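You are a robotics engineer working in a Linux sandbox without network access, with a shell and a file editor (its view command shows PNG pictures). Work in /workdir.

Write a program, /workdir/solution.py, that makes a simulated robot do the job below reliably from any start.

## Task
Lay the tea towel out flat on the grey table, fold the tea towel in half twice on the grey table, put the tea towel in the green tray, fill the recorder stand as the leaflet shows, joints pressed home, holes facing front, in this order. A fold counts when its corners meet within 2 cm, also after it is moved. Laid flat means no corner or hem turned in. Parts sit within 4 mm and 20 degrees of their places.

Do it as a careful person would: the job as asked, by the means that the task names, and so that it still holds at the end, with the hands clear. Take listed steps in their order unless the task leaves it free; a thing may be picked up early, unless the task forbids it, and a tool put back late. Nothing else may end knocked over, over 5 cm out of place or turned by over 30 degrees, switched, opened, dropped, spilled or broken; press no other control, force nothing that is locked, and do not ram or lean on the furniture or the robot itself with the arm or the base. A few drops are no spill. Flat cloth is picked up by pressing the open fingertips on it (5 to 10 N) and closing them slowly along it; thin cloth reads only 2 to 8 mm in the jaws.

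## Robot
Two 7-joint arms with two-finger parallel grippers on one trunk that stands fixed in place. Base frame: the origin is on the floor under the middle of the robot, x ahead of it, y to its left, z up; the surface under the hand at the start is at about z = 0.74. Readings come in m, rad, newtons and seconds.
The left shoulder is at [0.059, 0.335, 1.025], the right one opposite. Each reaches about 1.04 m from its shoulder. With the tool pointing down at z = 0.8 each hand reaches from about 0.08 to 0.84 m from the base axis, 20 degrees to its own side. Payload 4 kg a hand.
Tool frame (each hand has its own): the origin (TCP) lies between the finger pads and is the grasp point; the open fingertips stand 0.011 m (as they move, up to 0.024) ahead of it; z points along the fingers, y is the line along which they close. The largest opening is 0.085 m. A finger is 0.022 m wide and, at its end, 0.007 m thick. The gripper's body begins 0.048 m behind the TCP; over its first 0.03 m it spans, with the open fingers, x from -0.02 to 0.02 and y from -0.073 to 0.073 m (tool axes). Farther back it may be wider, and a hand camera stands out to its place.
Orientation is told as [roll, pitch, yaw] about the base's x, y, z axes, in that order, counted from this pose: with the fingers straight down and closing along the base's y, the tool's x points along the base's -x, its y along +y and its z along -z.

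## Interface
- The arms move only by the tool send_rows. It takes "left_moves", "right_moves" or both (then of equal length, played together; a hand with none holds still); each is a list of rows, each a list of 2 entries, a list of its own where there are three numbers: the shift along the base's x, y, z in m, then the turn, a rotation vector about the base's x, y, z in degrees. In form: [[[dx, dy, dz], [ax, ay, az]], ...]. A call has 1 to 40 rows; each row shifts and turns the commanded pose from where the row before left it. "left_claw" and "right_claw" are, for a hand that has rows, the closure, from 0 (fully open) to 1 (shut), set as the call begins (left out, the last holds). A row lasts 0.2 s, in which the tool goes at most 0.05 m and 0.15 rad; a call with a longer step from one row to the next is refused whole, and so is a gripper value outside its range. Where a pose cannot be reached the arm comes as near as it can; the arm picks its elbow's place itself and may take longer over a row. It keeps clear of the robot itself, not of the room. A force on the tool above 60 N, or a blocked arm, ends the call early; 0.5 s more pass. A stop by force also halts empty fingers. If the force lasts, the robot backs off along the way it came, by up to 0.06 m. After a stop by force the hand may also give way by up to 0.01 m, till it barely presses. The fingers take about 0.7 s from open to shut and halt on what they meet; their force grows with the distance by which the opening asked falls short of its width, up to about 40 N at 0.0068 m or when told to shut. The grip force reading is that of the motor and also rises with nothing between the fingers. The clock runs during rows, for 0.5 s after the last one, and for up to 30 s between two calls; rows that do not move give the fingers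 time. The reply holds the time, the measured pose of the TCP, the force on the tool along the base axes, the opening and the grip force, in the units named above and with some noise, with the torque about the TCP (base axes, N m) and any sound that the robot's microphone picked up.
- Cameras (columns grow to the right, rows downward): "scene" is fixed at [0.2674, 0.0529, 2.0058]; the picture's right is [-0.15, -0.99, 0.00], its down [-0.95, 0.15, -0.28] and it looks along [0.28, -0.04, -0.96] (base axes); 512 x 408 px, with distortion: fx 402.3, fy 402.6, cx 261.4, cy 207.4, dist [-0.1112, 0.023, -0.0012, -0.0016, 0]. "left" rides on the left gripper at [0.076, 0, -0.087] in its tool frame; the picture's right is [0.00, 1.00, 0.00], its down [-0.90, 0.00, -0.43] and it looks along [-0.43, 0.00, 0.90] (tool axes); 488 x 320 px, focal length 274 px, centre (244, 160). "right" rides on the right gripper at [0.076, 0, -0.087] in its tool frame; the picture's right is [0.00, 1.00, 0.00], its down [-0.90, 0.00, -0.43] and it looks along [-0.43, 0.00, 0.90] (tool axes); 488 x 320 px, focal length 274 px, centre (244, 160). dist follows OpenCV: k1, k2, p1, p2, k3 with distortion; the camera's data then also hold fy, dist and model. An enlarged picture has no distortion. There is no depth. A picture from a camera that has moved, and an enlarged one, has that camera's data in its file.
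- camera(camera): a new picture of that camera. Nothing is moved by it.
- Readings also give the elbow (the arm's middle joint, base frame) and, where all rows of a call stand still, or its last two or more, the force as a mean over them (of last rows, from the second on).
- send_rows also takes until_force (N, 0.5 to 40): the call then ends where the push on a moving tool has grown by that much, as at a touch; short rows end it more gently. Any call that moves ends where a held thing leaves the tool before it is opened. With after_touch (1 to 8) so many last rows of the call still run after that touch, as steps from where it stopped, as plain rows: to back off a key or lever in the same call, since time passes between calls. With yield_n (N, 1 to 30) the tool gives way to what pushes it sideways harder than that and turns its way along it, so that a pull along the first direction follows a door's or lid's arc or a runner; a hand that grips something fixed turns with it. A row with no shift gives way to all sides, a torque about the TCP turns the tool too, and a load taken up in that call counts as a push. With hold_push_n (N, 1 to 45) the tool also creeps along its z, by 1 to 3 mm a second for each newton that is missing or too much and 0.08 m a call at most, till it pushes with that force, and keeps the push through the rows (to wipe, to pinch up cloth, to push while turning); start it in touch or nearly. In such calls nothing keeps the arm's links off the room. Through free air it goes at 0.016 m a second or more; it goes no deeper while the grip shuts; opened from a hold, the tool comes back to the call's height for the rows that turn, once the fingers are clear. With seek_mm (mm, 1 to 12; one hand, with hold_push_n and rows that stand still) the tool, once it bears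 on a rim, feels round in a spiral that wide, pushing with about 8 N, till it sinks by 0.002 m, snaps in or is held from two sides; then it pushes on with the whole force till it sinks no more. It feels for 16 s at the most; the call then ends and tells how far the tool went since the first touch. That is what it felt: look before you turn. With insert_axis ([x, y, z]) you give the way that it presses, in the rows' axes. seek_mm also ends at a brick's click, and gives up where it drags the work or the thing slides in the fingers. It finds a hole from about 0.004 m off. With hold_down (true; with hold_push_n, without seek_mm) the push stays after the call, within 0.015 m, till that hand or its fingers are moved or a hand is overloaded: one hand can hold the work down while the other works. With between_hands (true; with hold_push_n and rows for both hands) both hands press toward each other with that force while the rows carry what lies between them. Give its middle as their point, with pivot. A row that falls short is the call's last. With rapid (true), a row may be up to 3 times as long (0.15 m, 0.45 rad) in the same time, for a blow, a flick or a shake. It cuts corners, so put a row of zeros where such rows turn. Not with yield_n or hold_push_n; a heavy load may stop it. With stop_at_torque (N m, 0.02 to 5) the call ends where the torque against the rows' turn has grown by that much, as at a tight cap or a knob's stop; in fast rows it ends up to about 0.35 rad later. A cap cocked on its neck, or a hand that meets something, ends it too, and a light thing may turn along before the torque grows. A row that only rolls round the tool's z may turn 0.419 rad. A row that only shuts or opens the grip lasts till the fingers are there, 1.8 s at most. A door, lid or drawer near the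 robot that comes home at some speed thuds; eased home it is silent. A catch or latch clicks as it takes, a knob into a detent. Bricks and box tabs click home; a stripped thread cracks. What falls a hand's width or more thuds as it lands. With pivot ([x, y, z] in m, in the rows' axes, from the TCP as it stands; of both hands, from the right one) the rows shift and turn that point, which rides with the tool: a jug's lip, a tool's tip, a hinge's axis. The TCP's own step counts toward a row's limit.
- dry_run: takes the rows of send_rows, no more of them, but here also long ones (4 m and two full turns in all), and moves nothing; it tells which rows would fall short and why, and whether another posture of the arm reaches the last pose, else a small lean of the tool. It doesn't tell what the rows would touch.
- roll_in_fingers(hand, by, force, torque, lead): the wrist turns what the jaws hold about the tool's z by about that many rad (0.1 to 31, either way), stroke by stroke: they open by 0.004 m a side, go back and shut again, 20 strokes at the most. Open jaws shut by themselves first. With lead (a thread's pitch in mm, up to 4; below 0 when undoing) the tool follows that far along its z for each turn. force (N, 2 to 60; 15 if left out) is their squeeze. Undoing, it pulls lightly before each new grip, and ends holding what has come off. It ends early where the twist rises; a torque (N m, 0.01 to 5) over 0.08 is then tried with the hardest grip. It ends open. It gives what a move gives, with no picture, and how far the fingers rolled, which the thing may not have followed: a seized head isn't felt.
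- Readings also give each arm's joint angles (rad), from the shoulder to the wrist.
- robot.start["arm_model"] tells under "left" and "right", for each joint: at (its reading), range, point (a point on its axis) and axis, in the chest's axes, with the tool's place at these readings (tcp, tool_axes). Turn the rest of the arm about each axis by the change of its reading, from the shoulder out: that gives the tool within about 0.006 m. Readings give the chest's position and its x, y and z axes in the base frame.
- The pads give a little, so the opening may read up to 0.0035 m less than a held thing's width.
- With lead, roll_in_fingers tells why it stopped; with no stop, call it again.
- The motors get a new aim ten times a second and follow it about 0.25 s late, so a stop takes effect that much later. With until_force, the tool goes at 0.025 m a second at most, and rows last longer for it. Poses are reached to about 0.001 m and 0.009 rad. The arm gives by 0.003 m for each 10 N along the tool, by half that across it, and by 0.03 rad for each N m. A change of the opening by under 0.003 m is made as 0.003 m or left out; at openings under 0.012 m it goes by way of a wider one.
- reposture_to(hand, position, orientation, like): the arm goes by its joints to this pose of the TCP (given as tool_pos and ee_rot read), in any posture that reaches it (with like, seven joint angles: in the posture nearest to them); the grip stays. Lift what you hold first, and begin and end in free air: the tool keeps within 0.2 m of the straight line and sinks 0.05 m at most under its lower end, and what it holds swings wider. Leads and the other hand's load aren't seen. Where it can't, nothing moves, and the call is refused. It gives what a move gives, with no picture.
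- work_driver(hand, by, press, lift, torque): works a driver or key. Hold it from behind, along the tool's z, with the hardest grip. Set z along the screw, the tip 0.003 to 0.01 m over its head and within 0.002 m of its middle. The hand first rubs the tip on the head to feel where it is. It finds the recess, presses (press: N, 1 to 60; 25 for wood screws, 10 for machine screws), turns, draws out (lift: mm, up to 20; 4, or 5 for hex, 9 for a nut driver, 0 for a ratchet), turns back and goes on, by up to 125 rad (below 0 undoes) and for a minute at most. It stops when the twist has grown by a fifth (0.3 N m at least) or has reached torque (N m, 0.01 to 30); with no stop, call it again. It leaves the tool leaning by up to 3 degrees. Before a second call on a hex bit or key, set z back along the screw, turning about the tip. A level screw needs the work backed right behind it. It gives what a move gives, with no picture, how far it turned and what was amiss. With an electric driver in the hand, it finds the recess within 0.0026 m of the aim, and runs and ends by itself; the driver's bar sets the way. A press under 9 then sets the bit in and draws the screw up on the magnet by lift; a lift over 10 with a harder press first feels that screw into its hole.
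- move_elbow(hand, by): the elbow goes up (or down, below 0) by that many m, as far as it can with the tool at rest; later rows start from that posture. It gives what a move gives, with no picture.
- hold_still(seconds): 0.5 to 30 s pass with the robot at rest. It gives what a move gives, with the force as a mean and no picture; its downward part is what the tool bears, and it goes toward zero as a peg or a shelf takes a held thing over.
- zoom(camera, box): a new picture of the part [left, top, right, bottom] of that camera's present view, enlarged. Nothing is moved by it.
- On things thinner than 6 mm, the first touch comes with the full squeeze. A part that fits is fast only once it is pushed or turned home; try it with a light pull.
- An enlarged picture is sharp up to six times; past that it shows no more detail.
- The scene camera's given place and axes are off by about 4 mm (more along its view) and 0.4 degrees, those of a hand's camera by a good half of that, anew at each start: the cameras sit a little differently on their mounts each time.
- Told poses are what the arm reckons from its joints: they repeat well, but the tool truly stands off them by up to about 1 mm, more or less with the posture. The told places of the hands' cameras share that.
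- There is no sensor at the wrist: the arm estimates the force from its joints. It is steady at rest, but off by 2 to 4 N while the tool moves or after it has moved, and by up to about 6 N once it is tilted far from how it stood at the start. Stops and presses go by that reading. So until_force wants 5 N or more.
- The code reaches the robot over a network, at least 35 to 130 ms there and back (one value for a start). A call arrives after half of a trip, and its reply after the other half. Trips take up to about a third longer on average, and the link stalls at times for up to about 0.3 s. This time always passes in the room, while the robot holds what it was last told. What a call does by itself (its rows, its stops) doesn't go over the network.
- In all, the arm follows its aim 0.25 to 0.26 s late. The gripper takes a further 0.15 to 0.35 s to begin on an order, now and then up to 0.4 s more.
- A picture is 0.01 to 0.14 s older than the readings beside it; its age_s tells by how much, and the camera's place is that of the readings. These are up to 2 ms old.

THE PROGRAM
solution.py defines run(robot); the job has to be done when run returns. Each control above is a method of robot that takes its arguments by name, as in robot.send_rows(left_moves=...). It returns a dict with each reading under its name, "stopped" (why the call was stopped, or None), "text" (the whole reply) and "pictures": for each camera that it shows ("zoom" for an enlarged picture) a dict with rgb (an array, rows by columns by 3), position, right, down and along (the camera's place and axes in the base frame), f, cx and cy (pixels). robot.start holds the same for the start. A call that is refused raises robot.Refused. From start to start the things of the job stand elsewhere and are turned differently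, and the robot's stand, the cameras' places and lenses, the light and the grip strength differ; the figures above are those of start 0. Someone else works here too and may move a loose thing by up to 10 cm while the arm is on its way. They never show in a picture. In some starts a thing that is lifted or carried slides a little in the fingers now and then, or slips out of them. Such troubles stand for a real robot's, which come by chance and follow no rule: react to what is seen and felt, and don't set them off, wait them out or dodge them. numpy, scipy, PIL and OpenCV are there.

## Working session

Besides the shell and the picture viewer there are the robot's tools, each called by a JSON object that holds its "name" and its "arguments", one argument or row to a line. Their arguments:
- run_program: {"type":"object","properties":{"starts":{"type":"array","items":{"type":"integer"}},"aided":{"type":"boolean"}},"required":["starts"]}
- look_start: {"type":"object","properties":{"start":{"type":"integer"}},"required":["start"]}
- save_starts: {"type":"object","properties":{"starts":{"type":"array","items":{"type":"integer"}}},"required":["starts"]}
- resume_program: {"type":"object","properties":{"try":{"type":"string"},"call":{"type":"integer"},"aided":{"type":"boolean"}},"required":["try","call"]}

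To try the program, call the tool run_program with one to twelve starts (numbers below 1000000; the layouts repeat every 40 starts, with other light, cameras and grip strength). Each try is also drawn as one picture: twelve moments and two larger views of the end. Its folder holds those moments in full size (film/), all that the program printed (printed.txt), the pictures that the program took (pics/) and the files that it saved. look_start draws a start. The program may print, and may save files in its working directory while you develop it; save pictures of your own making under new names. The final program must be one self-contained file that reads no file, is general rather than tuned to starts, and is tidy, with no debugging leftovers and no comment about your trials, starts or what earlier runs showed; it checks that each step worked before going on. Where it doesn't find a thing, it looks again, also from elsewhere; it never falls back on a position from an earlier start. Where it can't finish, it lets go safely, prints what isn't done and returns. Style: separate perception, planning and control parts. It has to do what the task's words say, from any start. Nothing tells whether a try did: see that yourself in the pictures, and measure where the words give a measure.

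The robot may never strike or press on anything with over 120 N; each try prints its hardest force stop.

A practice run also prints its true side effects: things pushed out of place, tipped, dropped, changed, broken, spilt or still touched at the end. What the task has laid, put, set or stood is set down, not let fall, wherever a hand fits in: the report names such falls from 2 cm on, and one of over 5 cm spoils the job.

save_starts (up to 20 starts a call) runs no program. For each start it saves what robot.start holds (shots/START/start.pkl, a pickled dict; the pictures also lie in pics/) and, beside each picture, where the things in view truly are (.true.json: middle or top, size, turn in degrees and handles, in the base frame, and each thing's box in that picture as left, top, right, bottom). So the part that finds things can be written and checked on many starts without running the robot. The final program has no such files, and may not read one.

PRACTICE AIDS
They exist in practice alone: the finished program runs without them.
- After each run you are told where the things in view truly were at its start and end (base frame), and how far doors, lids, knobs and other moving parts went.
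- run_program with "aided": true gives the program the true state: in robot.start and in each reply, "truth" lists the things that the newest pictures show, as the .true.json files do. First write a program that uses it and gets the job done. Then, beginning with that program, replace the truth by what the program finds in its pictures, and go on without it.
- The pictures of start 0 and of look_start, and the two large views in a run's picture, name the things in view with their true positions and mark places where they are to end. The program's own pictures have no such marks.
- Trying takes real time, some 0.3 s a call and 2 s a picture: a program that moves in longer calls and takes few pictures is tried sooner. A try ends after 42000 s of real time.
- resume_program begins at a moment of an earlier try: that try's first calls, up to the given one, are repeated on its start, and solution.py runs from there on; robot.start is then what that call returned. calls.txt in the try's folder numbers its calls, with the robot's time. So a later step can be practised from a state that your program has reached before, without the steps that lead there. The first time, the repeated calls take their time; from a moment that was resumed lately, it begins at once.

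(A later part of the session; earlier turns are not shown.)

```bash
cd /workdir && cat src/80_towel.py
```

```text
STANDBY = Pose([0.42, -0.37, 1.1], 180)
LIGHT_PRESS, PRESS, FIRM_PRESS, HARD_PRESS = 6, 8, 11, 16
LAYER = 0.0012
EVENLY = dict.fromkeys(HANDS, np.zeros(2))


class TowelJob(Worker):
    """Lays the towel out, folds it twice and puts it in the tray."""

    def __init__(self, arms, scene):
        super().__init__(arms, scene)
        self.lane = towel_lane(scene)
        self.lane_y = scene.table.local(self.lane.origin)[1]
        self.ledge = None
        self.place = self.lane.world([0.27, -0.08])

    def run(self):
        """Returns what is left undone."""
        home, undone = self.scene.tray, []
        try:
            self.fold_into_tray()
        except Trouble as trouble:
            undone.append(f'the towel does not lie folded in the tray ({trouble})')
        try:
            self.let_go()
            self.slide_tray(home)
        except Trouble as trouble:
            undone.append(f'the tray is not back in its place ({trouble})')
        return undone

    def fold_into_tray(self, tries=4):
        """Goes through all steps, and begins anew where one of them fails."""
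        for attempt in range(1, tries + 1):
            try:
                self.let_go()
                self.slide_tray(tray_berth(self.scene.table))
                if attempt > 1:
                    self.shake_out()
                self.fold_once(self.square_up(self.spread()))
                return self.stow(self.fold_again())
            except Trouble as trouble:
                log('TROUBLE', trouble)  # DBG
                if attempt == tries:
                    raise

    def withdraw_right(self):
        left, right = (self.arms.pose(hand) for hand in HANDS)
        if left.p[1] - right.p[1] < ELBOW_ROOM:
            self.travel('left', beside(left, right))
        if not self.arms.arrived({'right': STANDBY}):
            self.travel('right', STANDBY)

    def see(self, size=0.6, distance=0.52):
        """Looks at the towel from above, and again where it is if the picture does not show all of it."""
        self.withdraw_right()
        elsewhere, in_part = [self.scene.table.world([-0.05, y]) for y in (0.05, 0.3, -0.15)], False
        for _ in range(6):
            target = at_height(self.place - 0.1 * size * self.lane.axes[0], CLOTH_Z)
            above = self.look('left', target, 180, 0, distance, size)
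            towel = above and Towel([above], Frame(self.place, self.lane.angle))
            if towel and towel.area > 0.01:
                self.place = towel.centre
                if in_part or above.shows(above.pixels(at_height(self.place + 1.04 * (towel.outline - self.place), CLOTH_Z))).all():
                    self.tell(towel)  # DBG
                    return towel
                in_part = True
            elif elsewhere:
                self.place = elsewhere.pop(0)
            size, distance = 0.6, 0.54
        raise Trouble('the towel was not found')

    def tell(self, towel):  # DBG
        s, T = towel.sheet(), self.arms.truth.get('tea towel'); log('SEE area', towel.area, 'sides', s.sides, 'fault', s.fault, 'skew', abs(s.skew))  # DBG
        if T: C = np.array(T['own_corners']); log('TRUE open', T['lies_open'], 'top', T['top_z'], '03 12 01 23 02 13', [int(1000 * length(C[i] - C[j])) for i, j in ((0, 3), (1, 2), (0, 1), (2, 3), (0, 2), (1, 3))])  # DBG
  # DBG
    def see_from_aside(self, towel):
        pose, target, turn = self.arms.pose('left'), at_height(towel.centre, CLOTH_Z), turned([1, 0, 0], -16)
        aside = Pose.of(target + turn @ (pose.p - target), turn @ pose.axes)
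        if in_reach('left', aside):
            self.arms.go({'left': aside})
            towel.aside = self.arms.close_up('left', target, 0.5)

    def slide_tray(self, goal):
        """Slides the tray by its rim, first across the table and then along it, or back the same way."""
        self.withdraw_right()
        table = self.scene.table
        for _ in range(4):
            tray = self.see_tray()
            if length(tray.origin - goal.origin) < 0.015 and abs(tray.angle - goal.angle) < 6:
                return
            inner, outer = sorted((table.local(frame.origin) for frame in (tray, goal)), key=lambda place: place[1])
            poses = tray_slide([tray, Frame(table.world([inner[0], outer[1]]), table.angle), goal])
            self.travel('left', poses[0].backed(0.05), but='tray', opening=0.03)
            if not self.arms.move({'left': poses[0]}, until_force=10):
                self.arms.stay(['left'], opening=0)
                if self.arms.gap('left') > 0.0008:
                    self.arms.move(*({'left': pose} for pose in poses[1:]), step=0.02)
                    self.scene.tray = goal
                self.arms.stay(['left'], opening=0.02)
            self.lift_off(['left'])
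        raise Trouble('the tray did not slide')

    def see_tray(self):
        for place, distance in ((self.scene.tray.origin, 0.48), (self.scene.table.world([-0.08, 0.38]), 0.58)):
            picture = self.look('left', at_height(place, TABLE_Z), 180, 0, distance)
            tray = picture and find_tray([picture], self.scene.table)
            log('tray', tray, self.arms.truth.get('green tray', {}).get('centre'))  # DBG
            if tray:
                self.scene.tray = tray
                return tray
        raise Trouble('the tray was not found')

    def lift_off(self, hands, by=0.06):
        self.arms.move({hand: self.arms.pose(hand).backed(by) for hand in hands}, step=0.02)

    def press(self, poses, opening, force):
        """Brings the fingertips down on the cloth and presses."""
        poses = {hand: pose.backed(finger_reach(opening) - finger_reach(0)) for hand, pose in poses.items()}
        above = {hand: pose.backed(0.08) for hand, pose in poses.items()}
        left, right = above.get('left', REST['left']), above.get('right', STANDBY)
        self.travel('left', beside(left, right), opening=opening)
        if 'right' in poses:
            self.travel('right', right, hand_balls(opening), opening=opening)
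        self.arms.move(above, poses, step=0.025)
        if not self.arms.arrived(poses, 0.03):
            raise Trouble('a hand did not get down to the towel')
        self.arms.stay(poses, 3, hold_push_n=force)

    def work_jaws(self, toward, start, end, force):
        """Closes or opens pressing jaws slowly. The finger on the side that `toward` points to, if any, stays in its place."""
        openings = np.linspace(start, end, int(abs(end - start) / 0.012) + 2)
        for before, opening in zip(openings, openings[1:]):
            rows = {hand: [[[*(way * (before - opening) / 4), 0], [0, 0, 0]]] * 2 for hand, way in toward.items()}
            self.arms.send(rows, opening=opening, hold_push_n=force)

    def drag(self, legs, opening=DRAG_OPENING, force=LIGHT_PRESS):
        """Presses the fingertips on the cloth, slides it through the legs and lifts the hands off."""
        if legs is None:
            raise Trouble('the towel cannot be slid from where it lies')
        self.press(legs[0], opening, force)
        sunk = {hand: self.arms.pose(hand).p - pose.p for hand, pose in legs[0].items()}
        self.arms.move(*({hand: leg[hand].shifted(sunk[hand]) for hand in leg} for leg in legs[1:]), step=0.01, rest=1,
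                       hold_push_n=force)
        self.lift_off(legs[0])
        self.place = np.mean([pose.p[:2] for pose in legs[-1].values()], 0)

    def carry(self, legs, step):
        """Takes hanging cloth through the legs; if it slips from one hand, the other still lays it down."""
        try:
            self.arms.go(*legs, step=step)
        except Trouble as trouble:
            log('TROUBLE carrying', trouble)  # DBG
            apart = [sum(length(self.arms.pose(hand).p - pose.p) for hand, pose in leg.items()) for leg in legs]
            self.arms.go(*legs[int(np.argmin(apart)):], step=step)

    def let_go(self):
        """Lowers whatever hangs from the hands onto the lane, opens them and lifts them off."""
        poses = {hand: self.arms.pose(hand) for hand in HANDS if self.arms.gap(hand) < 0.015}
        if any(self.arms.gap(hand) > 0.0008 and pose.p[2] > TOUCH_Z + 0.06 for hand, pose in poses.items()):
            shift = at_height(self.lane.world([0.25, 0]), TOUCH_Z + 0.03) - np.mean([pose.p for pose in poses.values()], 0)
            self.arms.move({hand: pose.shifted(shift) for hand, pose in poses.items()}, step=0.025)
        self.arms.stay(HANDS, opening=0.04)
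        low = [hand for hand in HANDS if self.arms.pose(hand).p[2] < TOUCH_Z + 0.05]
        if low:
            self.lift_off(low)

    def shake_out(self):
        """Lets the towel hang from a single corner, so that its folds fall open, and lays it down."""
        self.lay_out(any_corner(self.see(), self.scene.obstacles('tray')), 1)

    def spread(self):
        """Straightens a short hem, lays the towel out by it and smooths it, until it lies flat; returns it as seen then."""
        facing, last = 1, None
        for _ in range(20):
            towel = self.see()
            if towel.is_flat():
                return towel.sheet()
            self.see_from_aside(towel)
            hem = best_hem(towel, self.lane, 0 if last == 'smoothed' else facing)
            if hem is None:
                break
            facing, last = hem.facing, self.work_on(towel, hem, last)
        raise Trouble('the towel does not lie flat')

    def work_on(self, towel, hem, last):
        """Takes the step of the spreading that comes after the last one, and returns its name."""
        lane, facing, obstacles = self.lane, hem.facing, self.scene.obstacles()
        x, askew = lane.local(hem.frame.origin)[0], wrap(hem.frame.angle - lane.angle)
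        grips = hem.grips(towel, obstacles)
        log('HEM', facing, last, hem.whole or hem.surer, 'x', round(x, 2), round(askew), [(round(c.inward), round(c.sharp, 2)) for c in map(hem.corners.get, HANDS)], bool(grips), 'off', [int(1000 * np.linalg.norm(np.array(self.arms.truth['tea towel']['own_corners'])[:, :2] - c.tip, axis=1).min()) for c in map(hem.corners.get, HANDS) if self.arms.truth])  # DBG
        if grips and (last == 'straightened' or (last == 'pulled' and not hem.whole)):
            self.lay_out(grips, facing)
            return 'laid'
        if last == 'laid':
            goal = Frame(lane.world([HEM_MARGIN + TOWEL_SIZE[0] * (facing > 0), 0]), lane.angle)
        else:
            goal = Frame(lane.world([np.clip(x + 0.03 * facing, *((0.28, hem_line(lane)) if facing > 0 else (HEM_MARGIN, 0.1))), 0]), lane.angle)
        legs, turn = hem.straightening(goal, obstacles), np.clip(askew, -20, 35) - askew
        if last == 'laid' and not (legs and hem.whole):
            self.drag(dragging(*(frame.world([-0.05 * facing, 0]) for frame in (hem.frame, goal)), 0, obstacles))
        elif legs and -50 < askew < 100 and (last == 'shifted' or hem.has_room(goal)):
            self.drag(legs, 0)
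        else:
            self.drag(dragging(towel.centre, hem.making_room(goal, towel.centre, turn), turn, obstacles))
            return 'shifted'
        self.place = goal.world([-0.17 * facing, 0])
        return 'smoothed' if last == 'laid' else 'straightened' if hem.whole else 'pulled'

    def lay_out(self, grips, facing):
        """Pinches the towel's edge, lifts it until it hangs free, lays it along the lane and lets the edge out again."""
        lane, hands = self.lane, list(grips)
        legs = laying(grips, facing, lane)
        self.press({hand: grip.pose for hand, grip in grips.items()}, PINCH_OPENING, PRESS)
        self.work_jaws({hand: heading(grip.inward) for hand, grip in grips.items()}, PINCH_OPENING, 0, PRESS)
        self.lift_off(hands, 0.05)
        self.carry(legs[:3], 0.025)
        self.arms.stay(hands, 3)
        self.spy()  # DBG
        self.carry(legs[3:], 0.025)
        self.arms.stay(hands, 3, hold_push_n=LIGHT_PRESS)
        self.work_jaws({hand: heading(lane.angle + grip.laid_inward) for hand, grip in grips.items()}, 0, PINCH_OPENING, LIGHT_PRESS)
        self.lift_off(hands)
        self.place = lane.world([0.2, 0])

    def square_up(self, sheet):
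        """Pulls the weave square, for the corners of a skewed towel cannot meet."""
        for _ in range(3):
            legs = squaring(sheet, self.scene.obstacles())
            if abs(sheet.skew) > 0.006 and legs:
                self.drag(legs, 0, FIRM_PRESS)
                sheet = self.see().sheet()
        return sheet

    def fold_once(self, sheet):
        """Lifts the towel's middle line so that the halves hang together, and lays it down; the right hand keeps its grip."""
        legs = self.take_crease(sheet)
        self.lift_off(HANDS, 0.02)
        self.carry(legs[1:7], 0.02)
        self.arms.stay(HANDS, 3)
        self.carry(legs[7:], 0.015)
        self.arms.stay(['left'], opening=0.04)
        self.lift_off(['left'])

    def take_crease(self, sheet):
        """Pinches a ridge at both ends of the middle line, again if one is amiss; returns the legs of the fold."""
        for _ in range(3):
            legs = folding(sheet, self.lane, self.scene.obstacles())
            self.press(legs[0], CREASE_OPENING, HARD_PRESS)
            self.work_jaws(EVENLY, CREASE_OPENING, 0.012, HARD_PRESS)
            self.lift_off(HANDS, 0.008)
            self.arms.stay(HANDS, 2, opening=0)
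            for hand in HANDS: self.peek(hand)  # DBG
            if all(0.001 < self.arms.gap(hand) < 0.0045 for hand in HANDS):
                return legs
            self.arms.stay(HANDS, 5, opening=0.01, hold_push_n=FIRM_PRESS)
            self.work_jaws(EVENLY, 0.01, CREASE_OPENING + 0.006, FIRM_PRESS)
            self.lift_off(HANDS)
            sheet = self.see().sheet()
        raise Trouble('the middle of the towel could not be pinched')

    def peek(self, hand, size=.12): self.arms.close_up(hand, self.arms.pose(hand).backed(-.015).p, size)  # DBG
  # DBG
    def lower_crease(self):
        """Brings the right hand down to the table with the crease; returns where the halved towel lies, reckoned from it."""
        right = self.arms.pose('right')
        tip = right.backed(-FINGERTIP).p
        self.arms.move({'right': right.shifted(at_height(0.006 * self.lane.axes[0], TABLE_Z + TOUCHING + 0.003 - tip[2]))}, step=0.01)
        return Frame(Frame(tip[:2], self.lane.angle).world([0.024, -CREASE_INSET['right']] + HALF_SIZE * [-0.5, 0.5]), self.lane.angle)

    def slide_half(self, start, goal):
        """Slides the halved towel with the left hand pressing on it and the right one gripping its crease."""
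        legs = turning(start, goal, self.arms.pose('right'), self.scene.obstacles())
        self.arms.move({'left': legs[0]['left'].backed(0.06)}, opening=DRAG_OPENING)
        self.arms.move({'left': legs[0]['left'].backed(finger_reach(DRAG_OPENING) - finger_reach(0))}, step=0.025)
        self.arms.stay(['left'], 3, hold_push_n=PRESS)
        sunk = self.arms.pose('left').p - legs[0]['left'].p
        self.arms.move(*({**leg, 'left': leg['left'].shifted(sunk)} for leg in legs[1:]), step=0.01, rest=1)
        self.lift_off(['left'])
        if not self.holds('right'):
            raise Trouble('the crease has slipped out of the fingers')

    def slide_quarter(self, start, goal):
        self.drag(dragging(start.origin, goal.origin, goal.angle - start.angle, self.scene.obstacles()))

    def holds(self, hand, layers=1):
        return self.arms.gap(hand) > (layers - 0.4) * LAYER

    def tips(self, frame):
        return {hand: frame.local(self.arms.pose(hand).backed(-finger_reach(0)).p) for hand in HANDS}

    def take_corners(self, slide, place, size, layers):
        """Takes the corners at the ledge with the left hand, and slides the towel first if need be; returns it as seen then."""
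        for attempt in range(5):
            picture = self.look('left', at_height(place.origin, CLOTH_Z), 270, 15, 0.42, size.max() + 0.07)
            towel = picture and Towel([picture], Frame(place.origin, self.lane.angle))
            if not towel or towel.area < 0.6 * size.prod():
                break
            sheet = towel.sheet()
            miss = [-OVERHANG, 0] - self.ledge.local(sheet.corners[1])
            log('NOTE ledge', (1000 * self.ledge.local(sheet.corners)).round().astype(int).tolist(), 'CALLS', self.arms.calls); self.tell(towel)  # DBG
            if (np.abs(miss) > [0.006, 0.025]).any():
                place = Frame(sheet.frame.origin + miss @ self.ledge.axes, place.angle)
                slide(Frame(sheet.frame.origin, place.angle), place)
                continue
            self.scoop(sheet, 0.0055 * layers)
            if self.holds('left', layers if attempt < 2 else layers / 2):
                return sheet
            self.slip_out({'left': self.arms.pose('left')})
        raise Trouble('the corners of the towel could not be taken')

    def left_side(self, sheet):
        """The frame along the towel's left side where that crosses the table's edge."""
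        far, near = self.ledge.local(sheet.corners[:2])
        return Frame(self.ledge.world([0, np.interp(0, *zip(near, far))]), self.ledge.angle + bearing(far - near))

    def scoop(self, sheet, depth):
        edge = Frame(self.left_side(sheet).origin, self.ledge.angle)
        lifting, shutting = scooping(edge, depth)
        self.arms.go({'left': side_pose('left', edge, (0.1, 0.04, 0.2))}, {'left': lifting[0]}, opening=SCOOP_OPENING)
        self.arms.move(*({'left': pose} for pose in lifting[1:3]), step=0.008); self.peek('left'); lifting = lifting[2:]  # DBG
        self.arms.move(*({'left': pose} for pose in lifting[1:]), step=0.008)
        self.peek('left')  # DBG
        for opening, pose in shutting.items():
            self.arms.move({'left': pose}, step=0.003, opening=opening)
        self.peek('left')  # DBG

    def slip_out(self, poses):
        """Opens hands that lean in from their sides and draws their lower fingers out from under the cloth."""
        parted = {hand: pose.shifted(0.006 * np.sign(pose.axes[2, 1]) * pose.axes[:, 1]) for hand, pose in poses.items()}
        self.arms.move(parted, opening=0.016, rest=2)
        self.arms.move({hand: pose.shifted(at_height(0.025 * SIDE[hand] * self.ledge.axes[1], 0.008))
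                        for hand, pose in parted.items()}, step=0.006)
        self.lift_off(poses, 0.08)
        self.arms.move({hand: Pose(self.arms.pose(hand).p, 180 + 90 * SIDE[hand]) for hand in poses})

    def fold_again(self):
        """Turns one end of the halved towel over onto the other, holding it at both sides; returns the towel as seen then."""
        self.ledge = ledge(self.scene.table, max(self.lane_y + 0.08, 0.22))
        place = Frame(at_ledge(self.ledge, HALF_SIZE), self.ledge.angle - 90)
        self.slide_half(self.lower_crease(), place)
        sheet = self.take_corners(self.slide_half, place, HALF_SIZE, 2)
        edge = self.left_side(sheet)
        tips, (far_left, near_left, _, far_right) = self.tips(edge), edge.local(sheet.corners)[:, 0]
        legs = flipping(edge, tips, {'left': far_left - 0.007 - (tips['left'][0] - near_left),
                                     'right': far_right - 0.005 - CREASE_INSET['right']})
        self.arms.move(*legs, step=0.015)
        for hand in HANDS: self.peek(hand, .2)  # DBG
        self.slip_out(legs[-1])
        self.place = edge.world([0.2, -0.1])
        return self.see_folded()

    def see_folded(self):
        """The twice folded towel's outline, which is too large if the corners do not meet."""
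        sheet = self.see(0.34, 0.48).sheet()
        if not sheet.measures(QUARTER_SIZE, 0.02, 0.013):
            raise Trouble('the corners do not meet')
        return sheet

    def stow(self, sheet):
        """Slides the hems out over the table's edge and the tray in behind, lifts the towel by its hems and lays it in."""
        edge = self.ledge = ledge(self.scene.table, self.lane_y + 0.035)
        place = Frame(at_ledge(edge, QUARTER_SIZE), edge.angle + 90)
        self.slide_quarter(sheet.frame, place)
        self.slide_tray(Frame(place.origin + 0.26 * edge.axes[0], edge.angle))
        sheet = self.take_corners(self.slide_quarter, place, QUARTER_SIZE, 4)
        self.nip(nipping(edge, sheet.corners[2]))
        legs = stowing(edge, self.tips(edge), edge.local(self.scene.tray.origin) - edge.local(sheet.frame.origin))
        self.carry(legs[:5], 0.015)
        self.arms.stay(HANDS, 2)
        self.spy()  # DBG
        self.carry(legs[5:], 0.015)
        self.arms.move({hand: pose.shifted(-0.008 * SIDE[hand] * pose.axes[:, 1]) for hand, pose in legs[-1].items()},
                       opening=0.025, rest=2)
        self.lift_off(HANDS, 0.08)
        self.place = self.scene.tray.origin
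        corners = self.see_folded().corners
        if box_distance(*self.see_tray().local(corners).T, TRAY_SIZE).max() > 0:
            raise Trouble('the towel hangs over the rim')

    def nip(self, pose):
        """Takes the overhanging end of the second crease with the right hand."""
        self.travel('right', pose.shifted([0, -0.08, 0.06]), hand_balls(NIP_OPENING), opening=NIP_OPENING)
        for deeper in (0, 0.005, 0.01):
            start, opening = pose.shifted(deeper / 2 * self.ledge.axes[0]), NIP_OPENING + deeper
            self.arms.move({'right': start.backed(0.035)}, {'right': start}, step=0.015, opening=opening)
            self.arms.stay(['right'], 3, hold_push_n=PRESS)
            self.work_jaws({'right': self.ledge.axes[0]}, opening, 0, PRESS)
            self.lift_off(['right'], 0.012)
            self.peek('right')  # DBG
            if self.holds('right'):
                return
        raise Trouble('the crease could not be taken')

    def spy(self):  # DBG
        arms = self.arms; r = arms.robot; c = r.camera(camera='scene')['pictures']['scene']; arms.calls += 1  # DBG
        d = np.mean([arms.pose(h).p for h in HANDS if arms.gap(h) < .014 or h == 'left'], 0); d[2] = (d[2] + .74) / 2; h = d[2] - .62; d = d - c['position']  # DBG
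        u, v = np.array([c['cx'], c['cy']]) + c['f'] * np.array([d @ c['right'], d @ c['down']]) / (d @ c['along']); h *= c['f'] / (d @ c['along']); H, W = c['rgb'].shape[:2]  # DBG
        with contextlib.suppress(Exception): arms.keep('scene', r.zoom(camera='scene', box=[int(np.clip(a, 0, m)) for a, m in zip((u - 1.3 * h, v - h, u + 1.3 * h, v + h), (W, H, W, H))]))  # DBG
```

```bash
cd /workdir && cat src/60_cloth.py
```

```text
FINGERTIP = 0.022
TOUCH_Z = TABLE_Z + 0.029
PINCH_OPENING = 0.052
CORNER_INSET = 0.045
HEM_INSET = 0.035
CREASE_INSET = {'left': 0.022, 'right': 0.013}
CREASE_OPENING = 0.044
RIDGE = 0.014
SCOOP_OPENING = 0.06
SCOOP_LEAN = 45
NIP_OPENING = 0.036
OVERHANG = 0.026
DRAG_OPENING = 0.066
TIP_INSET = 0.018
HEM_MARGIN = 0.028
OFF_EDGE = 0.022
ELBOW_ROOM = 0.25
TOUCHING = TOUCH_Z - TABLE_Z - FINGERTIP


def towel_lane(scene):
    """The frame, on the table's front edge, of a strip beside the stand and the leaflet that takes the open towel."""
    table = scene.table
    things = ((scene.stand, STAND_SIZE), (scene.leaflet, LEAFLET_SIZE + 0.02), (scene.board, BOARD_SIZE + 0.08))
    free_from = max(table.local(frame.corners(size))[:, 1].max() for frame, size in things)
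    for margin in (0.07, 0.055, 0.04):
        lane = Frame(table.world([-TABLE_SIZE[0] / 2, free_from + margin + TOWEL_SIZE[1] / 2]), table.angle)
        if length(lane.world(TOWEL_SIZE * [1, -0.42]) - SHOULDER['right'][:2]) < 0.77:
            break
    return lane


def tray_berth(table):
    """Where the tray waits, at the table's left end, while the towel needs the room."""
    x, y = (TABLE_SIZE - TRAY_SIZE - [0.07, 0.03]) / 2
    return Frame(table.world([np.clip(0.73 - table.world([0, y])[0], -x, x), y]), table.angle)


def tray_slide(frames):
    """Poses of the left hand on the tray's left rim, all with one lean, for the tray in each of the frames."""
    for lean in sorted(range(-30, 45, 2), key=abs):
        poses = [Pose(at_height(frame.world([0, TRAY_SIZE[1] / 2 - 0.0015]), TRAY_RIM_Z + 0.007), frame.angle + 180,
                      lean * heading(frame.angle)) for frame in frames]
        if all(in_reach('left', pose) and in_reach('left', pose.backed(0.05)) for pose in poses):
            return poses
    raise Trouble('the tray is out of reach')


def arm_balls(hand, pose, opening):
    """Balls that fill the forearm and the hand, save the fingertips."""
    wrist, balls = pose.backed(WRIST_TO_TCP).p, hand_balls(opening)
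    forearm = [[*(wrist - far * forearm_to(wrist - SHOULDER[hand])), 0.046] for far in np.arange(0, FOREARM, 0.04)]
    return np.concatenate([placed(balls[balls[:, 2] < -0.01], pose), forearm])


def room_for(hand, pose, opening, obstacles):
    """The clearance of the arm in the pose and on the way down to it."""
    balls = arm_balls(hand, pose, opening)
    return clearance(np.concatenate([balls, balls - 0.07 * np.r_[pose.axes[:, 2], 0]]), obstacles)


def room_between(leg, opening):
    left, right = (arm_balls(hand, leg[hand], opening) for hand in HANDS)
    return float((np.linalg.norm(left[:, None, :3] - right[:, :3], axis=2) - left[:, 3:] - right[:, 3]).min())


def beside(left, right):
    """The left hand's pose, moved aside as far as the right arm needs to come and go."""
    return left.shifted([0, max(0, ELBOW_ROOM - (left.p[1] - right.p[1]))])


def pinch_pose(hand, place, yaw, obstacles=(), near_lean=0):
    """A pose with both fingertips on the table, either side of the place; None if there is none."""
    for more in sorted(range(-44, 45, 2), key=abs):
        pose = Pose(at_height(place, TOUCH_Z), yaw, (near_lean + more) * heading(yaw))
        if in_reach(hand, pose) and room_for(hand, pose, PINCH_OPENING, obstacles) > 0.008:
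            return pose
    return None


def tip_pose(hand, point, yaw, obstacles=(), ways=(0,), near_lean=0):
    """A pose with the shut fingertips at the point, leaned no more than need be; None if there is none."""
    outward = bearing(np.asarray(point) - SHOULDER[hand])
    for lean, way in itertools.product(sorted(range(-50, 71, 2), key=abs), ways):
        pose = Pose(point, yaw, lean * heading(outward + way) + near_lean * heading(yaw)).backed(FINGERTIP)
        if in_reach(hand, pose) and (not obstacles or room_for(hand, pose, 0, obstacles) > 0.015):
            return pose
    return None


def hem_line(lane):
    """How far along the lane a hem may lie for the hands to stand nearly upright on its corners."""
    return next((x for x in np.arange(0.38, 0.28, -0.01) if length(lane.world([x, -0.12]) - SHOULDER['right'][:2]) < 0.73), 0.28)


@dataclass(eq=False)
class Grip:
    """A pinch at the towel's edge: the pose, the way into the cloth, and that way, the yaw and the lean in the lane."""
    pose: Pose
    inward: float
    laid_inward: float
    laid_yaw: float
    lean: float

    @property
    def place(self):
        """Where the fingertips meet."""
        return self.pose.backed(-FINGERTIP).p[:2] + PINCH_OPENING / 2 * heading(self.inward)


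def edge_grip(hand, corner, laid_inward, laid_yaw, obstacles):
    inset, lean = (HEM_INSET, 20) if corner.sharp is None else (CORNER_INSET, 0)
    pose = pinch_pose(hand, corner.tip + inset * heading(corner.inward), laid_yaw + wrap(corner.inward - laid_inward), obstacles, lean)
    return pose and Grip(pose, corner.inward, laid_inward, laid_yaw, lean)


@dataclass(eq=False)
class Hem:
    """Two tips of the towel, by the hand that takes each; `facing` is 1 for a far hem and -1 for a near one."""
    corners: dict
    facing: int
    whole: bool

    @property
    def surer(self):
        """The hand whose tip is more likely a true corner."""
        return max(HANDS, key=lambda hand: self.corners[hand].sharp - 0.1 * SIDE[hand])

    @property
    def frame(self):
        """The middle between the tips, facing away from the robot."""
        left, right = (self.corners[hand].tip for hand in HANDS)
        return Frame((left + right) / 2, wrap(bearing(left - right) - 90))

    def diagonal(self, hand):
        """The way into the cloth from a corner of the straight hem, in its frame."""
        return -SIDE[hand] * (90 + 45 * self.facing)

    def has_room(self, goal):
        """Whether drawing the hem to the goal takes it away from the rest of the towel."""
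        if self.whole:
            return self.facing * goal.local(self.frame.origin)[0] < 0.06
        x, y = goal.local(self.corners[self.surer].tip)
        return self.facing * x < 0.04 and SIDE[self.surer] * y + self.facing * x < 0.02

    def making_room(self, goal, centre, turn):
        """Where the towel's centre has to go, as it is turned, for the hem to have room."""
        point, place = (self.frame.origin, [0, 0]) if self.whole else (self.corners[self.surer].tip, [-0.05 * self.facing, 0])
        return goal.world(place) - Frame(np.zeros(2), turn).world(point - centre)

    def grips(self, towel, obstacles):
        """Pinches along the corners' diagonals, or on the hem short of a corner that is hidden; None if there is no room."""
        grips = {}
        for hand, corner in self.corners.items():
            if self.whole or hand == self.surer:
                grips[hand] = edge_grip(hand, corner, self.diagonal(hand), 180 - 45 * self.facing * SIDE[hand], obstacles)
            else:
                place = towel.along_hem(self.corners[self.surer], -SIDE[hand] * self.facing)
                grips[hand] = edge_grip(hand, place, 90 + 90 * self.facing, 180 + 90 * SIDE[hand], obstacles)
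        if None in grips.values():
            return None
        shut = {hand: grip.pose.shifted(PINCH_OPENING / 2 * heading(grip.inward)) for hand, grip in grips.items()}
        return grips if room_between(shut, 0) > 0.015 else None

    def straightening(self, goal, obstacles):
        """Legs for fingertips that press on the sure corners and draw the hem straight at the goal; None if there are none."""
        start, ways = self.frame, {}
        for hand in HANDS if self.whole else [self.surer]:
            corner, inward = self.corners[hand], self.diagonal(hand)
            inset, turn = TIP_INSET + min(corner.height, 0.02) / 2, np.clip(wrap(start.angle + inward - corner.inward), -50, 50)
            ways[hand] = np.linspace((*start.local(corner.tip + inset * heading(corner.inward)), 180 - turn),
                                     (*([0, SIDE[hand] * TOWEL_SIZE[1] / 2] + inset * heading(inward)), 180), 5)
        legs = []
        for i, (*place, angle) in enumerate(np.linspace((*start.origin, start.angle), (*goal.origin, goal.angle), 5)):
            legs.append({hand: tip_pose(hand, at_height(Frame(np.array(place), angle).world(way[i, :2]), TABLE_Z + TOUCHING),
                                        angle + way[i, 2], obstacles, (0, -30, 30)) for hand, way in ways.items()})
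        return None if any(None in leg.values() or (self.whole and room_between(leg, 0) < 0.03) for leg in legs) else legs


def best_hem(towel, lane, facing):
    """The likeliest short hem on the table, if it can be one that faces as given (0 for either); None if there is none."""
    hems = []
    for first, last, merit, whole in towel.hems():
        hem = Hem({'left': last, 'right': first}, 1, whole)
        if abs(wrap(hem.frame.angle - lane.angle - 15)) > 90:
            hem = Hem({'left': first, 'right': last}, -1, whole)
        if lane.local([first.tip, last.tip])[:, 0].max() > 0.008:
            hems.append((merit + facing * hem.facing - (abs(wrap(hem.frame.angle - lane.angle - 25)) > 80), hem))
    return max(hems, key=lambda item: item[0])[1] if hems else None


def any_corner(towel, obstacles):
    """A grip on the most corner-like tip that a hand can pinch, by that hand."""
    corners = sorted(towel.corners().values(), key=lambda corner: -corner.sharp)
    for corner, hand, laid_yaw in itertools.product(corners, HANDS, (90, 270)):
        grip = edge_grip(hand, corner, 180, laid_yaw, obstacles)
        if grip:
            return {hand: grip}
    raise Trouble('no corner of the towel can be reached')


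def squaring(sheet, obstacles):
    """Legs for two fingertips that stretch the shorter diagonal, farther than it springs back; None if there are none."""
    left, right = sheet.corners[[1, 3] if sheet.skew > 0 else [0, 2]]
    along, legs = unit(left - right), []
    for inset in (0.045, 0.045 - 0.35 * (abs(sheet.skew) + 0.011)):
        legs.append({hand: tip_pose(hand, at_height(corner - SIDE[hand] * inset * along, TABLE_Z + TOUCHING), 180, obstacles,
                                    (0, -30, 30)) for hand, corner in zip(HANDS, (left, right))})
    return None if any(None in leg.values() for leg in legs) else legs


def dragging(start, goal, turn, obstacles):
    """Legs for one open hand that presses on cloth, slides it to the goal and turns it; None if there are none."""
    options = []
    for hand, yaw in itertools.product(HANDS, range(60, 301, 30)):
        way = np.linspace((*start, yaw - turn / 2), (*goal, yaw + turn / 2), 5)
        poses = [pinch_pose(hand, row[:2], row[2], obstacles) for row in way]
        if None not in poses:
            effort = max(length(pose.lean) for pose in poses) + abs(yaw - 180) / 30 + 5 * (hand == 'right')
            options.append((effort, [{hand: pose} for pose in poses]))
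    return min(options, key=lambda option: option[0])[1] if options else None


def holding(frame, height, grips, obstacles):
    """Poses on a frame's y axis, tipped about it no more than need be; `grips` holds each hand's y, yaw and lean along y."""
    for pitch in sorted(range(-36, 37, 3), key=abs) if height > TOUCHING else [0]:
        leg = {}
        for hand, (y, yaw, lean) in grips.items():
            pose = Pose(at_height(frame.world([0, y]), TABLE_Z + FINGERTIP + height), frame.angle + yaw, lean * frame.axes[1])
            leg[hand] = Pose.of(pose.p, turned(at_height(frame.axes[1], 0.0), pitch) @ pose.axes, pose.yaw)
        if all(in_reach(*item) for item in leg.items()) and (len(leg) == 1 or room_between(leg, DRAG_OPENING) > 0.02) \
                and all(room_for(*item, DRAG_OPENING, obstacles) > 0.012 for item in leg.items()):
            return leg
    return None


def folding(sheet, lane, obstacles):
    """Legs that take up the ends of the middle line, let the halves hang, and draw them onto the lane over the table's edge."""
    crease, hang = sheet.frame, HALF_SIZE[0] - RIDGE
    inward = -0.07 * crease.axes[0] * (crease.origin[0] > 0.5)
    across = np.linspace((*(crease.origin + inward), crease.angle), (*lane.world([-OFF_EDGE, 0]), lane.angle), 5)
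    end = max(hang + 0.04, 0.49 - lane.origin[0])
    way = [(-OFF_EDGE, 0.014), (end - 0.01, 0.012), (end, 0.03)]
    stations = [(crease, TOUCHING), (crease, 0.05), *((Frame(row[:2], row[2]), hang + 0.025) for row in across),
                *((Frame(lane.world([x, 0]), lane.angle), height) for x, height in way)]
    for right_lean, left_lean, left_yaw in itertools.product((0, 8, 16), (0, -8, 8), (270, 90)):
        legs = []
        for frame, height in stations:
            left, right = (sheet.size[1] / 2 - CREASE_INSET[hand] - 0.002 * (height > TOUCHING) for hand in HANDS)
            legs.append(holding(frame, height, {'left': (left, left_yaw, left_lean), 'right': (-right, 270, right_lean)}, obstacles))
        if None not in legs:
            return legs
    raise Trouble('the middle of the towel is out of reach')


def side_pose(hand, frame, point, roll=0, lean=SCOOP_LEAN, opening=0):
    """A hand that leans in from its own side of a frame, with its lower fingertip at a point: x, y and height.

    It leans farther than asked where its wrist would come too near the shoulder.
    """
    for more in range(16):
        pose = Pose(at_height(frame.world(point[:2]), TABLE_Z + point[2]), frame.angle + 180 + SIDE[hand] * roll,
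                    -SIDE[hand] * (lean + more) * frame.axes[1])
        pose = pose.shifted(pose.axes @ [0, SIDE[hand] * opening / 2, -finger_reach(opening)])
        if wrist_span(hand, pose) > 0.285:
            break
    return pose


def ledge(table, from_y):
    """The first place, going left along the table's front edge, at which the left hand can get under a corner that juts out."""
    for y in np.linspace(from_y, 0.32, 16):
        frame = Frame(table.world([-TABLE_SIZE[0] / 2, y]), table.angle)
        if length(side_pose('left', frame, (-OVERHANG, -0.015, 0)).lean) < SCOOP_LEAN + 3.5:
            break
    return frame


def at_ledge(edge, size):
    """The middle of a folded towel whose near left corner juts out at the ledge."""
    return edge.world(size[::-1] * [0.5, -0.5] - [OVERHANG, 0])


def scooping(edge, depth):
    """Poses that lift an overhanging corner on the lower finger, and poses by opening that shut the upper finger on it."""
    under, low = -0.002 - 0.66 * depth, -0.02 - 0.5 * depth
    way = [(-0.023, y, height) for y, height in ((0.018, 0.05), (0.018, low), (under, low), (under, 0.009), (-depth, 0.009))]
    held = (0.017 - OVERHANG, -depth, 0.009)
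    return ([side_pose('left', edge, point, opening=SCOOP_OPENING) for point in way + [held]],
            {opening: side_pose('left', edge, held, opening=opening) for opening in (0.04, 0.022, 0.01, 0)})


def turning(half, goal, holder, obstacles):
    """Legs that slide the halved towel round, the left hand pressing on it and the right one, at `holder`, gripping its crease."""
    legs = []
    for *origin, angle in np.linspace((*half.origin, half.angle), (*goal.origin, goal.angle), 7):
        frame = Frame(np.array(origin), angle)
        right = Pose.of(at_height(frame.world(half.local(holder.p)), holder.p[2]), turned(UP, angle - half.angle) @ holder.axes)
        legs.append({'left': pinch_pose('left', frame.world([0, 0.105]), angle + 270, obstacles), 'right': right})
    if any(leg['left'] is None for leg in legs):
        raise Trouble('the halved towel cannot be turned')
    return legs


def flipping(edge, tips, ends):
    """Legs that turn the near end of the towel over onto the far one; the fingertips go from `tips` to the x in `ends`."""
    way = [(0.07, 0.035, 40, 5), (0.28, 0.083, 75, 18), (0.54, 0.126, 100, 26), (0.8, 0.098, 130, 32), (0.95, 0.052, 158, 37),
           (1, 0.018, 176, 40)]
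    return [{hand: side_pose(hand, edge, (x + part * (ends[hand] - x), y - SIDE[hand] * (0.001 + 0.008 * heading(roll)[1]), height),
                             roll, SCOOP_LEAN if hand == 'left' else lean) for hand, (x, y) in tips.items()}
            for part, height, roll, lean in way]


def pitched(hand, pose, axis):
    """The pose, tipped about a level axis through its fingertips no more than the arm needs."""
    for pitch in range(0, 70, 2):
        option = Pose.of(pose.backed(-FINGERTIP).p, turned(at_height(axis, 0.0), -pitch) @ pose.axes, pose.yaw).backed(FINGERTIP)
        if wrist_span(hand, option) < 0.7:
            return option
    raise Trouble('the tray is out of reach')


def nipping(edge, corner):
    """The right hand's pose astride the overhanging end of the second crease."""
    x, y = edge.local(corner) + [0.026, 0.016]
    return Pose(at_height(edge.world([max(x, 0.002) - NIP_OPENING / 2, y]), TOUCH_Z + 0.005), edge.angle + 90)


def stowing(edge, tips, shift):
    """Legs that lift the folded towel by its hems, held at `tips`, till it hangs, and lay it down again `shift` away."""
    way = [(0, 0.02, 0.05, 25), (0, 0.09, 0.14, 60), (0, 0.16, 0.19, 80), (0, 0.18, 0.245, 80), (1, 0.2, 0.245, 80),
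           (1, 0.205, 0.195, 80), (1, 0.15, 0.165, 70), (1, 0.03, 0.06, 30), (1, 0, 0.025, 0)]
    legs = []
    for part, ahead, height, roll in way:
        left, right = (tips[hand] + part * shift + [ahead, 0] for hand in HANDS)
        behind = (right[0] - left[0]) * heading(-roll)
        poses = {'left': side_pose('left', edge, (*left, height), roll, 33),
                 'right': Pose(at_height(edge.world([left[0] + behind[0], right[1] + 0.004]), TABLE_Z + height + behind[1]),
                               edge.angle + 90).backed(FINGERTIP)}
        legs.append({hand: pitched(hand, pose, edge.axes[1]) for hand, pose in poses.items()})
    return legs


def laying(grips, facing, lane):
    """Legs that lift the grips until the towel hangs free, and lay it along the lane the way that the hem faces.

    Where a part of the hem hangs loose beyond a grip, the hands drift the other way, so that it trails.
    """
    places = [grip.place for grip in grips.values()]
    width = length(places[0] - places[-1])
    drift = sum(SIDE[hand] * (width / 2 - 0.1) for hand, grip in grips.items() if grip.lean)

    def pose(hand, lean, x, height):
        place = lane.world([x, SIDE[hand] * width / 2 + drift * max(1 - height / 0.13, -1)])
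        yaw = lane.angle + grips[hand].laid_yaw
        return tip_pose(hand, at_height(place, TABLE_Z + height), yaw, near_lean=lean) if height else pinch_pose(hand, place, yaw, (), lean)

    if facing > 0:
        x = hem_line(lane) - 0.05
        way = [(x - 0.06, 0.22), (x - 0.12, 0.4), (-OFF_EDGE, 0.4), *np.linspace((-OFF_EDGE, 0.27), (x - 0.08, 0.05), 4), (x, 0)]
    else:
        way = [(0.16, 0.22), (0.3, 0.4), (0.52, 0.38), *np.linspace((0.45, 0.31), (0.18, 0.05), 4), (0.11, 0)]
    for apart in (0, 6, 12, 18):
        legs = [{hand: pose(hand, grip.lean + apart, *station) for hand, grip in grips.items()} for station in way]
        if all(None not in leg.values() and (len(leg) == 1 or room_between(leg, 0) > 0.015) for leg in legs):
            return legs
    raise Trouble('the towel cannot be carried there')
```

```bash
cd /workdir; cat src/00_head.py src/30_towel.py
```

```text
"""Folds the tea towel into the tray, then fills the recorder stand.

The file has three parts: perception (pictures to poses), planning (poses to
hand poses, no robot calls) and control (the moves, each with its check).
Lengths are in metres, angles in degrees, places in the base frame.
"""
import contextlib
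import itertools
from dataclasses import dataclass, field, replace

import cv2
import numpy as np
from scipy import ndimage, optimize
from scipy.spatial.transform import Rotation
import os, sys, pickle, time  # DBG
LOG = open('log.txt', 'a') if os.path.basename(os.path.dirname(os.getcwd())) == 'runs' else sys.stdout  # DBG
def log(*a): print(*[np.round(x, 4).tolist() if isinstance(x, (np.ndarray, float)) else x for x in a], file=LOG, flush=True)  # DBG
KEEP = []  # DBG

HANDS = ('left', 'right')
SIDE = {'left': 1, 'right': -1}
OTHER = {'left': 'right', 'right': 'left'}
UP = np.array([0.0, 0.0, 1.0])
TABLE_Z = 0.74
TABLE_SIZE = np.array([0.64, 1.2])
TRAY_SIZE = np.array([0.28, 0.225])
TRAY_RIM_Z = TABLE_Z + 0.03


class Trouble(Exception):
    """A step did not work."""


def heading(degrees):
    return np.array([np.cos(np.radians(degrees)), np.sin(np.radians(degrees))])


def bearing(vector):
    return float(np.degrees(np.arctan2(vector[1], vector[0])))


def wrap(degrees, half=180.0):
    return (degrees + half) % (2 * half) - half


def length(vector):
    return float(np.linalg.norm(vector))


def unit(vector):
    vector = np.asarray(vector, float)
    return vector / (np.linalg.norm(vector, axis=-1, keepdims=True) + 1e-12)


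def at_height(points, z):
    points = np.asarray(points, float)[..., :2]
    return np.concatenate([points, np.broadcast_to(z, points.shape[:-1])[..., None]], -1)


def turned(axis, degrees):
    return Rotation.from_rotvec(np.asarray(axis, float) * degrees, degrees=True).as_matrix()


def outside(*gaps):
    """Signed distance from a shape that is bounded in several directions at right angles."""
    gaps = np.array(gaps)
    return np.linalg.norm(np.maximum(gaps, 0), axis=0) + np.minimum(gaps.max(0), 0)


@dataclass(eq=False)
class Frame:
    """A place and a direction on the table."""
    origin: np.ndarray
    angle: float

    @property
    def axes(self):
        return np.array([heading(self.angle), heading(self.angle + 90)])

    def world(self, local):
        return self.origin + np.asarray(local, float) @ self.axes

    def local(self, points):
        return (np.asarray(points, float)[..., :2] - self.origin) @ self.axes.T

    def corners(self, size):
        return self.world(np.array([[1, 1], [-1, 1], [-1, -1], [1, -1]]) * np.asarray(size) / 2)



TOWEL_SIZE = np.array([0.39, 0.292])
HALF_SIZE = TOWEL_SIZE * [0.5, 1]
QUARTER_SIZE = TOWEL_SIZE[::-1] / 2
STRIPES = 7
OUTER_STRIPES = (0.024, 0.033)
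STRIPE_WIDTH = 0.011
CLOTH_Z = TABLE_Z + 0.002


@dataclass(eq=False)
class Corner:
    """A tip of the towel's outline; `sharp` tells how like a flat corner it is, and is None for a place on a straight hem."""
    tip: np.ndarray
    inward: float
    sharp: float = None
    height: float = 0.0


@dataclass(eq=False)
class Sheet:
    """Four straight sides fitted to the towel's outline; `fault` is how far the outline strays from them."""
    corners: np.ndarray
    fault: float

    @property
    def middles(self):
        """The middles of the far, left, near and right side."""
        return (self.corners + np.roll(self.corners, 1, 0)) / 2

    @property
    def frame(self):
        """The middle, with its y axis through the middles of the left and right side."""
        _, left, _, right = self.middles
        return Frame((left + right) / 2, bearing(left - right) - 90)

    @property
    def size(self):
        far, left, near, right = self.middles
        return np.array([length(far - near), length(left - right)])

    @property
    def sides(self):
        return np.linalg.norm(self.corners - np.roll(self.corners, 1, 0), axis=1)

    @property
    def skew(self):
        """How much longer the diagonal from the far left corner is than the other one."""
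        return length(self.corners[0] - self.corners[2]) - length(self.corners[1] - self.corners[3])

    def measures(self, size, less, more):
        """Whether it is a clean oblong whose sides fall short of a size, or exceed it, by no more than given."""
        over = np.sort(self.sides) - np.sort(np.tile(size, 2))
        return -less < over.min() and over.max() < more and self.fault < 0.8 * less


class Towel:
    """The towel as a picture from above shows it; a second picture gives the heights of its tips."""

    def __init__(self, pictures, frame, aside=None, z=CLOTH_Z, step=0.001):
        self.above, self.aside = pictures[0], aside
        self.grid = Grid(frame, (0.7, 0.7), step)
        self.yellow = mosaic(pictures, self.grid, 'yellow', z)
        cloth = cv2.morphologyEx((self.yellow > 0.5).astype(np.uint8), cv2.MORPH_OPEN, self.grid.disc(0.003))
        joined = cv2.morphologyEx(cloth, cv2.MORPH_CLOSE, self.grid.disc(0.024))
        labels, count = ndimage.label(joined)
        sizes = ndimage.sum(joined, labels, range(count + 1))
        self.mask = ndimage.binary_fill_holes((labels == np.argmax(sizes)) & (joined > 0))
        self.area = self.mask.sum() * step ** 2
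        if self.area > 0.005:
            self.yellow *= cv2.dilate(self.mask.astype(np.uint8), self.grid.disc(0.007))
            line = max(cv2.findContours(self.mask.astype(np.uint8), cv2.RETR_EXTERNAL, cv2.CHAIN_APPROX_NONE)[0], key=len)
            self.outline = self.grid.world(line[:, 0, ::-1])
            self.centre = self.grid.world(ndimage.center_of_mass(self.mask))

    def sheet(self):
        frame = self.grid.frame
        frame = Frame(self.centre, frame.angle + wrap(cv2.minAreaRect(self.outline.astype(np.float32))[2] - frame.angle, 45))
        points, lines = frame.local(self.outline), []
        scaled = points / np.abs(points).max(0)
        for angle in range(0, 360, 90):
            out, along = heading(angle), heading(angle + 90)
            side = points[scaled @ out > 1.1 * np.abs(scaled @ along)]
            slope, offset = np.polyfit(side @ along, side @ out, 1) if len(side) > 5 else (0, 0)
            lines.append([*(out - slope * along), -offset])
        crossings = np.cross(lines, np.roll(lines, -1, 0))
        corners = frame.world(crossings[:, :2] / crossings[:, 2:])
        rim = np.concatenate([np.linspace(a, b, 200) for a, b in zip(corners, np.roll(corners, 1, 0))])
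        apart = np.linalg.norm(rim[:, None] - self.outline, axis=2)
        return Sheet(corners, float(max(apart.min(0).max(), apart.min(1).max())))

    def is_flat(self):
        return self.area > 0.96 * TOWEL_SIZE.prod() and self.sheet().measures(TOWEL_SIZE, 0.012, 0.012)

    def corner_match(self, frame, turn, stripe):
        """How like a flat corner the cloth looks, with its first stripe that far from the side; 1 at best.

        The frame points inward from the tip; `turn` is 1 where a short hem ends, going anticlockwise, and -1 where it begins.
        """
        steps = np.arange(-0.011, 0.044, 0.002)
        along, across = np.meshgrid(steps, steps, indexing='ij')
        inside = (along > 0) & (across > 0)
        off_stripe = np.abs(across - stripe) - STRIPE_WIDTH / 2
        yellow = self.grid.read(self.yellow, Frame(frame.origin, frame.angle - 45 * turn).world(np.stack([along, turn * across], -1)))
        near_tip = along + across < 0.024
        faults = [1 - yellow[inside & (off_stripe > 0.001)].mean(), 1 - yellow[inside & near_tip].mean(),
                  yellow[inside & (off_stripe < -0.001)].mean(), yellow[across < 0].mean(), yellow[along < 0].mean()]
        return 1 - float(np.dot(faults, [1, 0.5, 0.5, 1, 1]))

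    def raised(self, place):
        """The point on the line of sight through a place at which both pictures show the same cloth."""
        if self.aside is None:
            return at_height(place, CLOTH_Z)
        patch = at_height(Grid(Frame(place, 0), (0.024, 0.024), 0.001).points, CLOTH_Z)
        first, pixels = self.above.sample(self.above.like('yellow'), patch)[0], self.above.pixels(patch)

        def misfit(z):
            second, seen = self.aside.sample(self.aside.like('yellow'), self.above.on_plane(pixels, z))
            return np.abs(first - second).mean() if seen.all() else 1.0

        return self.above.on_plane(self.above.pixels(at_height(place, CLOTH_Z)), min(np.arange(0, 0.05, 0.002) + TABLE_Z, key=misfit))

    def corner(self, tip, inward, turn):
        fits = []
        for stripe, more in itertools.product(OUTER_STRIPES, (-12, 12)):
            frame = polished(Frame(tip, inward + more), lambda f: self.corner_match(f, turn, stripe), 0.003, 6)[0]
            fits.append((frame if length(frame.origin - tip) < 0.012 else Frame(tip, inward), turn, stripe))
        fit = max(fits, key=lambda fit: self.corner_match(*fit))
        point, inward = self.raised(fit[0].world([0.005, 0])), fit[0].angle
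        return Corner(point[:2] - 0.005 * heading(inward), inward, self.corner_match(*fit), point[2] - TABLE_Z)

    def tips(self):
        """The outline's pointed places, as their number in it and their inward direction."""
        line, span = self.outline, int(0.014 / self.grid.step)
        back, ahead = unit(np.roll(line, span, 0) - line), unit(np.roll(line, -span, 0) - line)
        bend = np.degrees(np.arctan2(ahead[:, 0] * back[:, 1] - ahead[:, 1] * back[:, 0], -(back * ahead).sum(1)))
        bend = ndimage.gaussian_filter1d(bend, 2, mode='wrap')
        peaks = np.flatnonzero((bend == ndimage.maximum_filter1d(bend, 2 * span, mode='wrap')) & (bend > 30))
        return [(i, bearing(ahead[i] - back[i]) + 90) for i in peaks]

    def stripe_ends(self):
        """1 at each place of the outline where a stripe runs out, and below 0 where one runs along it."""
        along = unit(np.roll(self.outline, -6, 0) - np.roll(self.outline, 6, 0))
        white = self.grid.read(self.yellow, self.outline + 0.004 * along[:, ::-1] * [-1, 1]) < 0.5
        marks = np.zeros(len(white))
        for run, in ndimage.find_objects(ndimage.label(white)[0]):
            size = (run.stop - run.start) * self.grid.step
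            marks[(run.start + run.stop) // 2] = float(size > 0.003) if size < 0.022 else -size / 0.04
        return marks

    def corners(self):
        """Each tip taken as either end of a short hem, by its number in the outline and that end."""
        return {(i, turn): self.corner(self.outline[i], inward, turn) for i, inward in self.tips() for turn in (-1, 1)}

    def hems(self):
        """Pairs of tips, anticlockwise, with how like the ends of a short hem they are and whether all of it shows."""
        corners, marks, pairs = self.corners(), self.stripe_ends(), []
        for i, j in itertools.permutations({i for i, _ in corners}, 2):
            first, last = corners[i, -1], corners[j, 1]
            between = np.arange(i, i + (j - i) % len(marks)) % len(marks)
            way, chord = cv2.arcLength(self.outline[between][::5].astype(np.float32), False), length(first.tip - last.tip)
            if 0.15 < chord < 0.32:
                merit = first.sharp + last.sharp - 0.2 * abs(marks[between].sum() - STRIPES) - 10 * max(0, way - 0.31)
                whole = (merit > 1.25 and way > 0.25) or (merit > 0.8 and 0.272 < chord < 0.298 and way < chord + 0.017)
                pairs.append((first, last, merit, whole))
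        return pairs

    def along_hem(self, corner, turn):
        """A place on the short hem that leads from a corner, well before the outline bends away from it."""
        start = np.argmin(np.linalg.norm(self.outline - corner.tip, axis=1))
        points = self.outline[(start - turn * np.arange(8, 300, 8)) % len(self.outline)]
        chords = np.linalg.norm(points[1:] - points[0], axis=1)
        straight = np.cumsum(np.linalg.norm(np.diff(points, axis=0), axis=1)) < chords + 0.008
        i = min(np.argmax(chords > np.clip(chords[straight].max() - 0.05, 0.16, 0.22)) + 1, len(points) - 2)
        return Corner(points[i], bearing(points[i + 1] - points[i - 4]) - 90 * turn)
```

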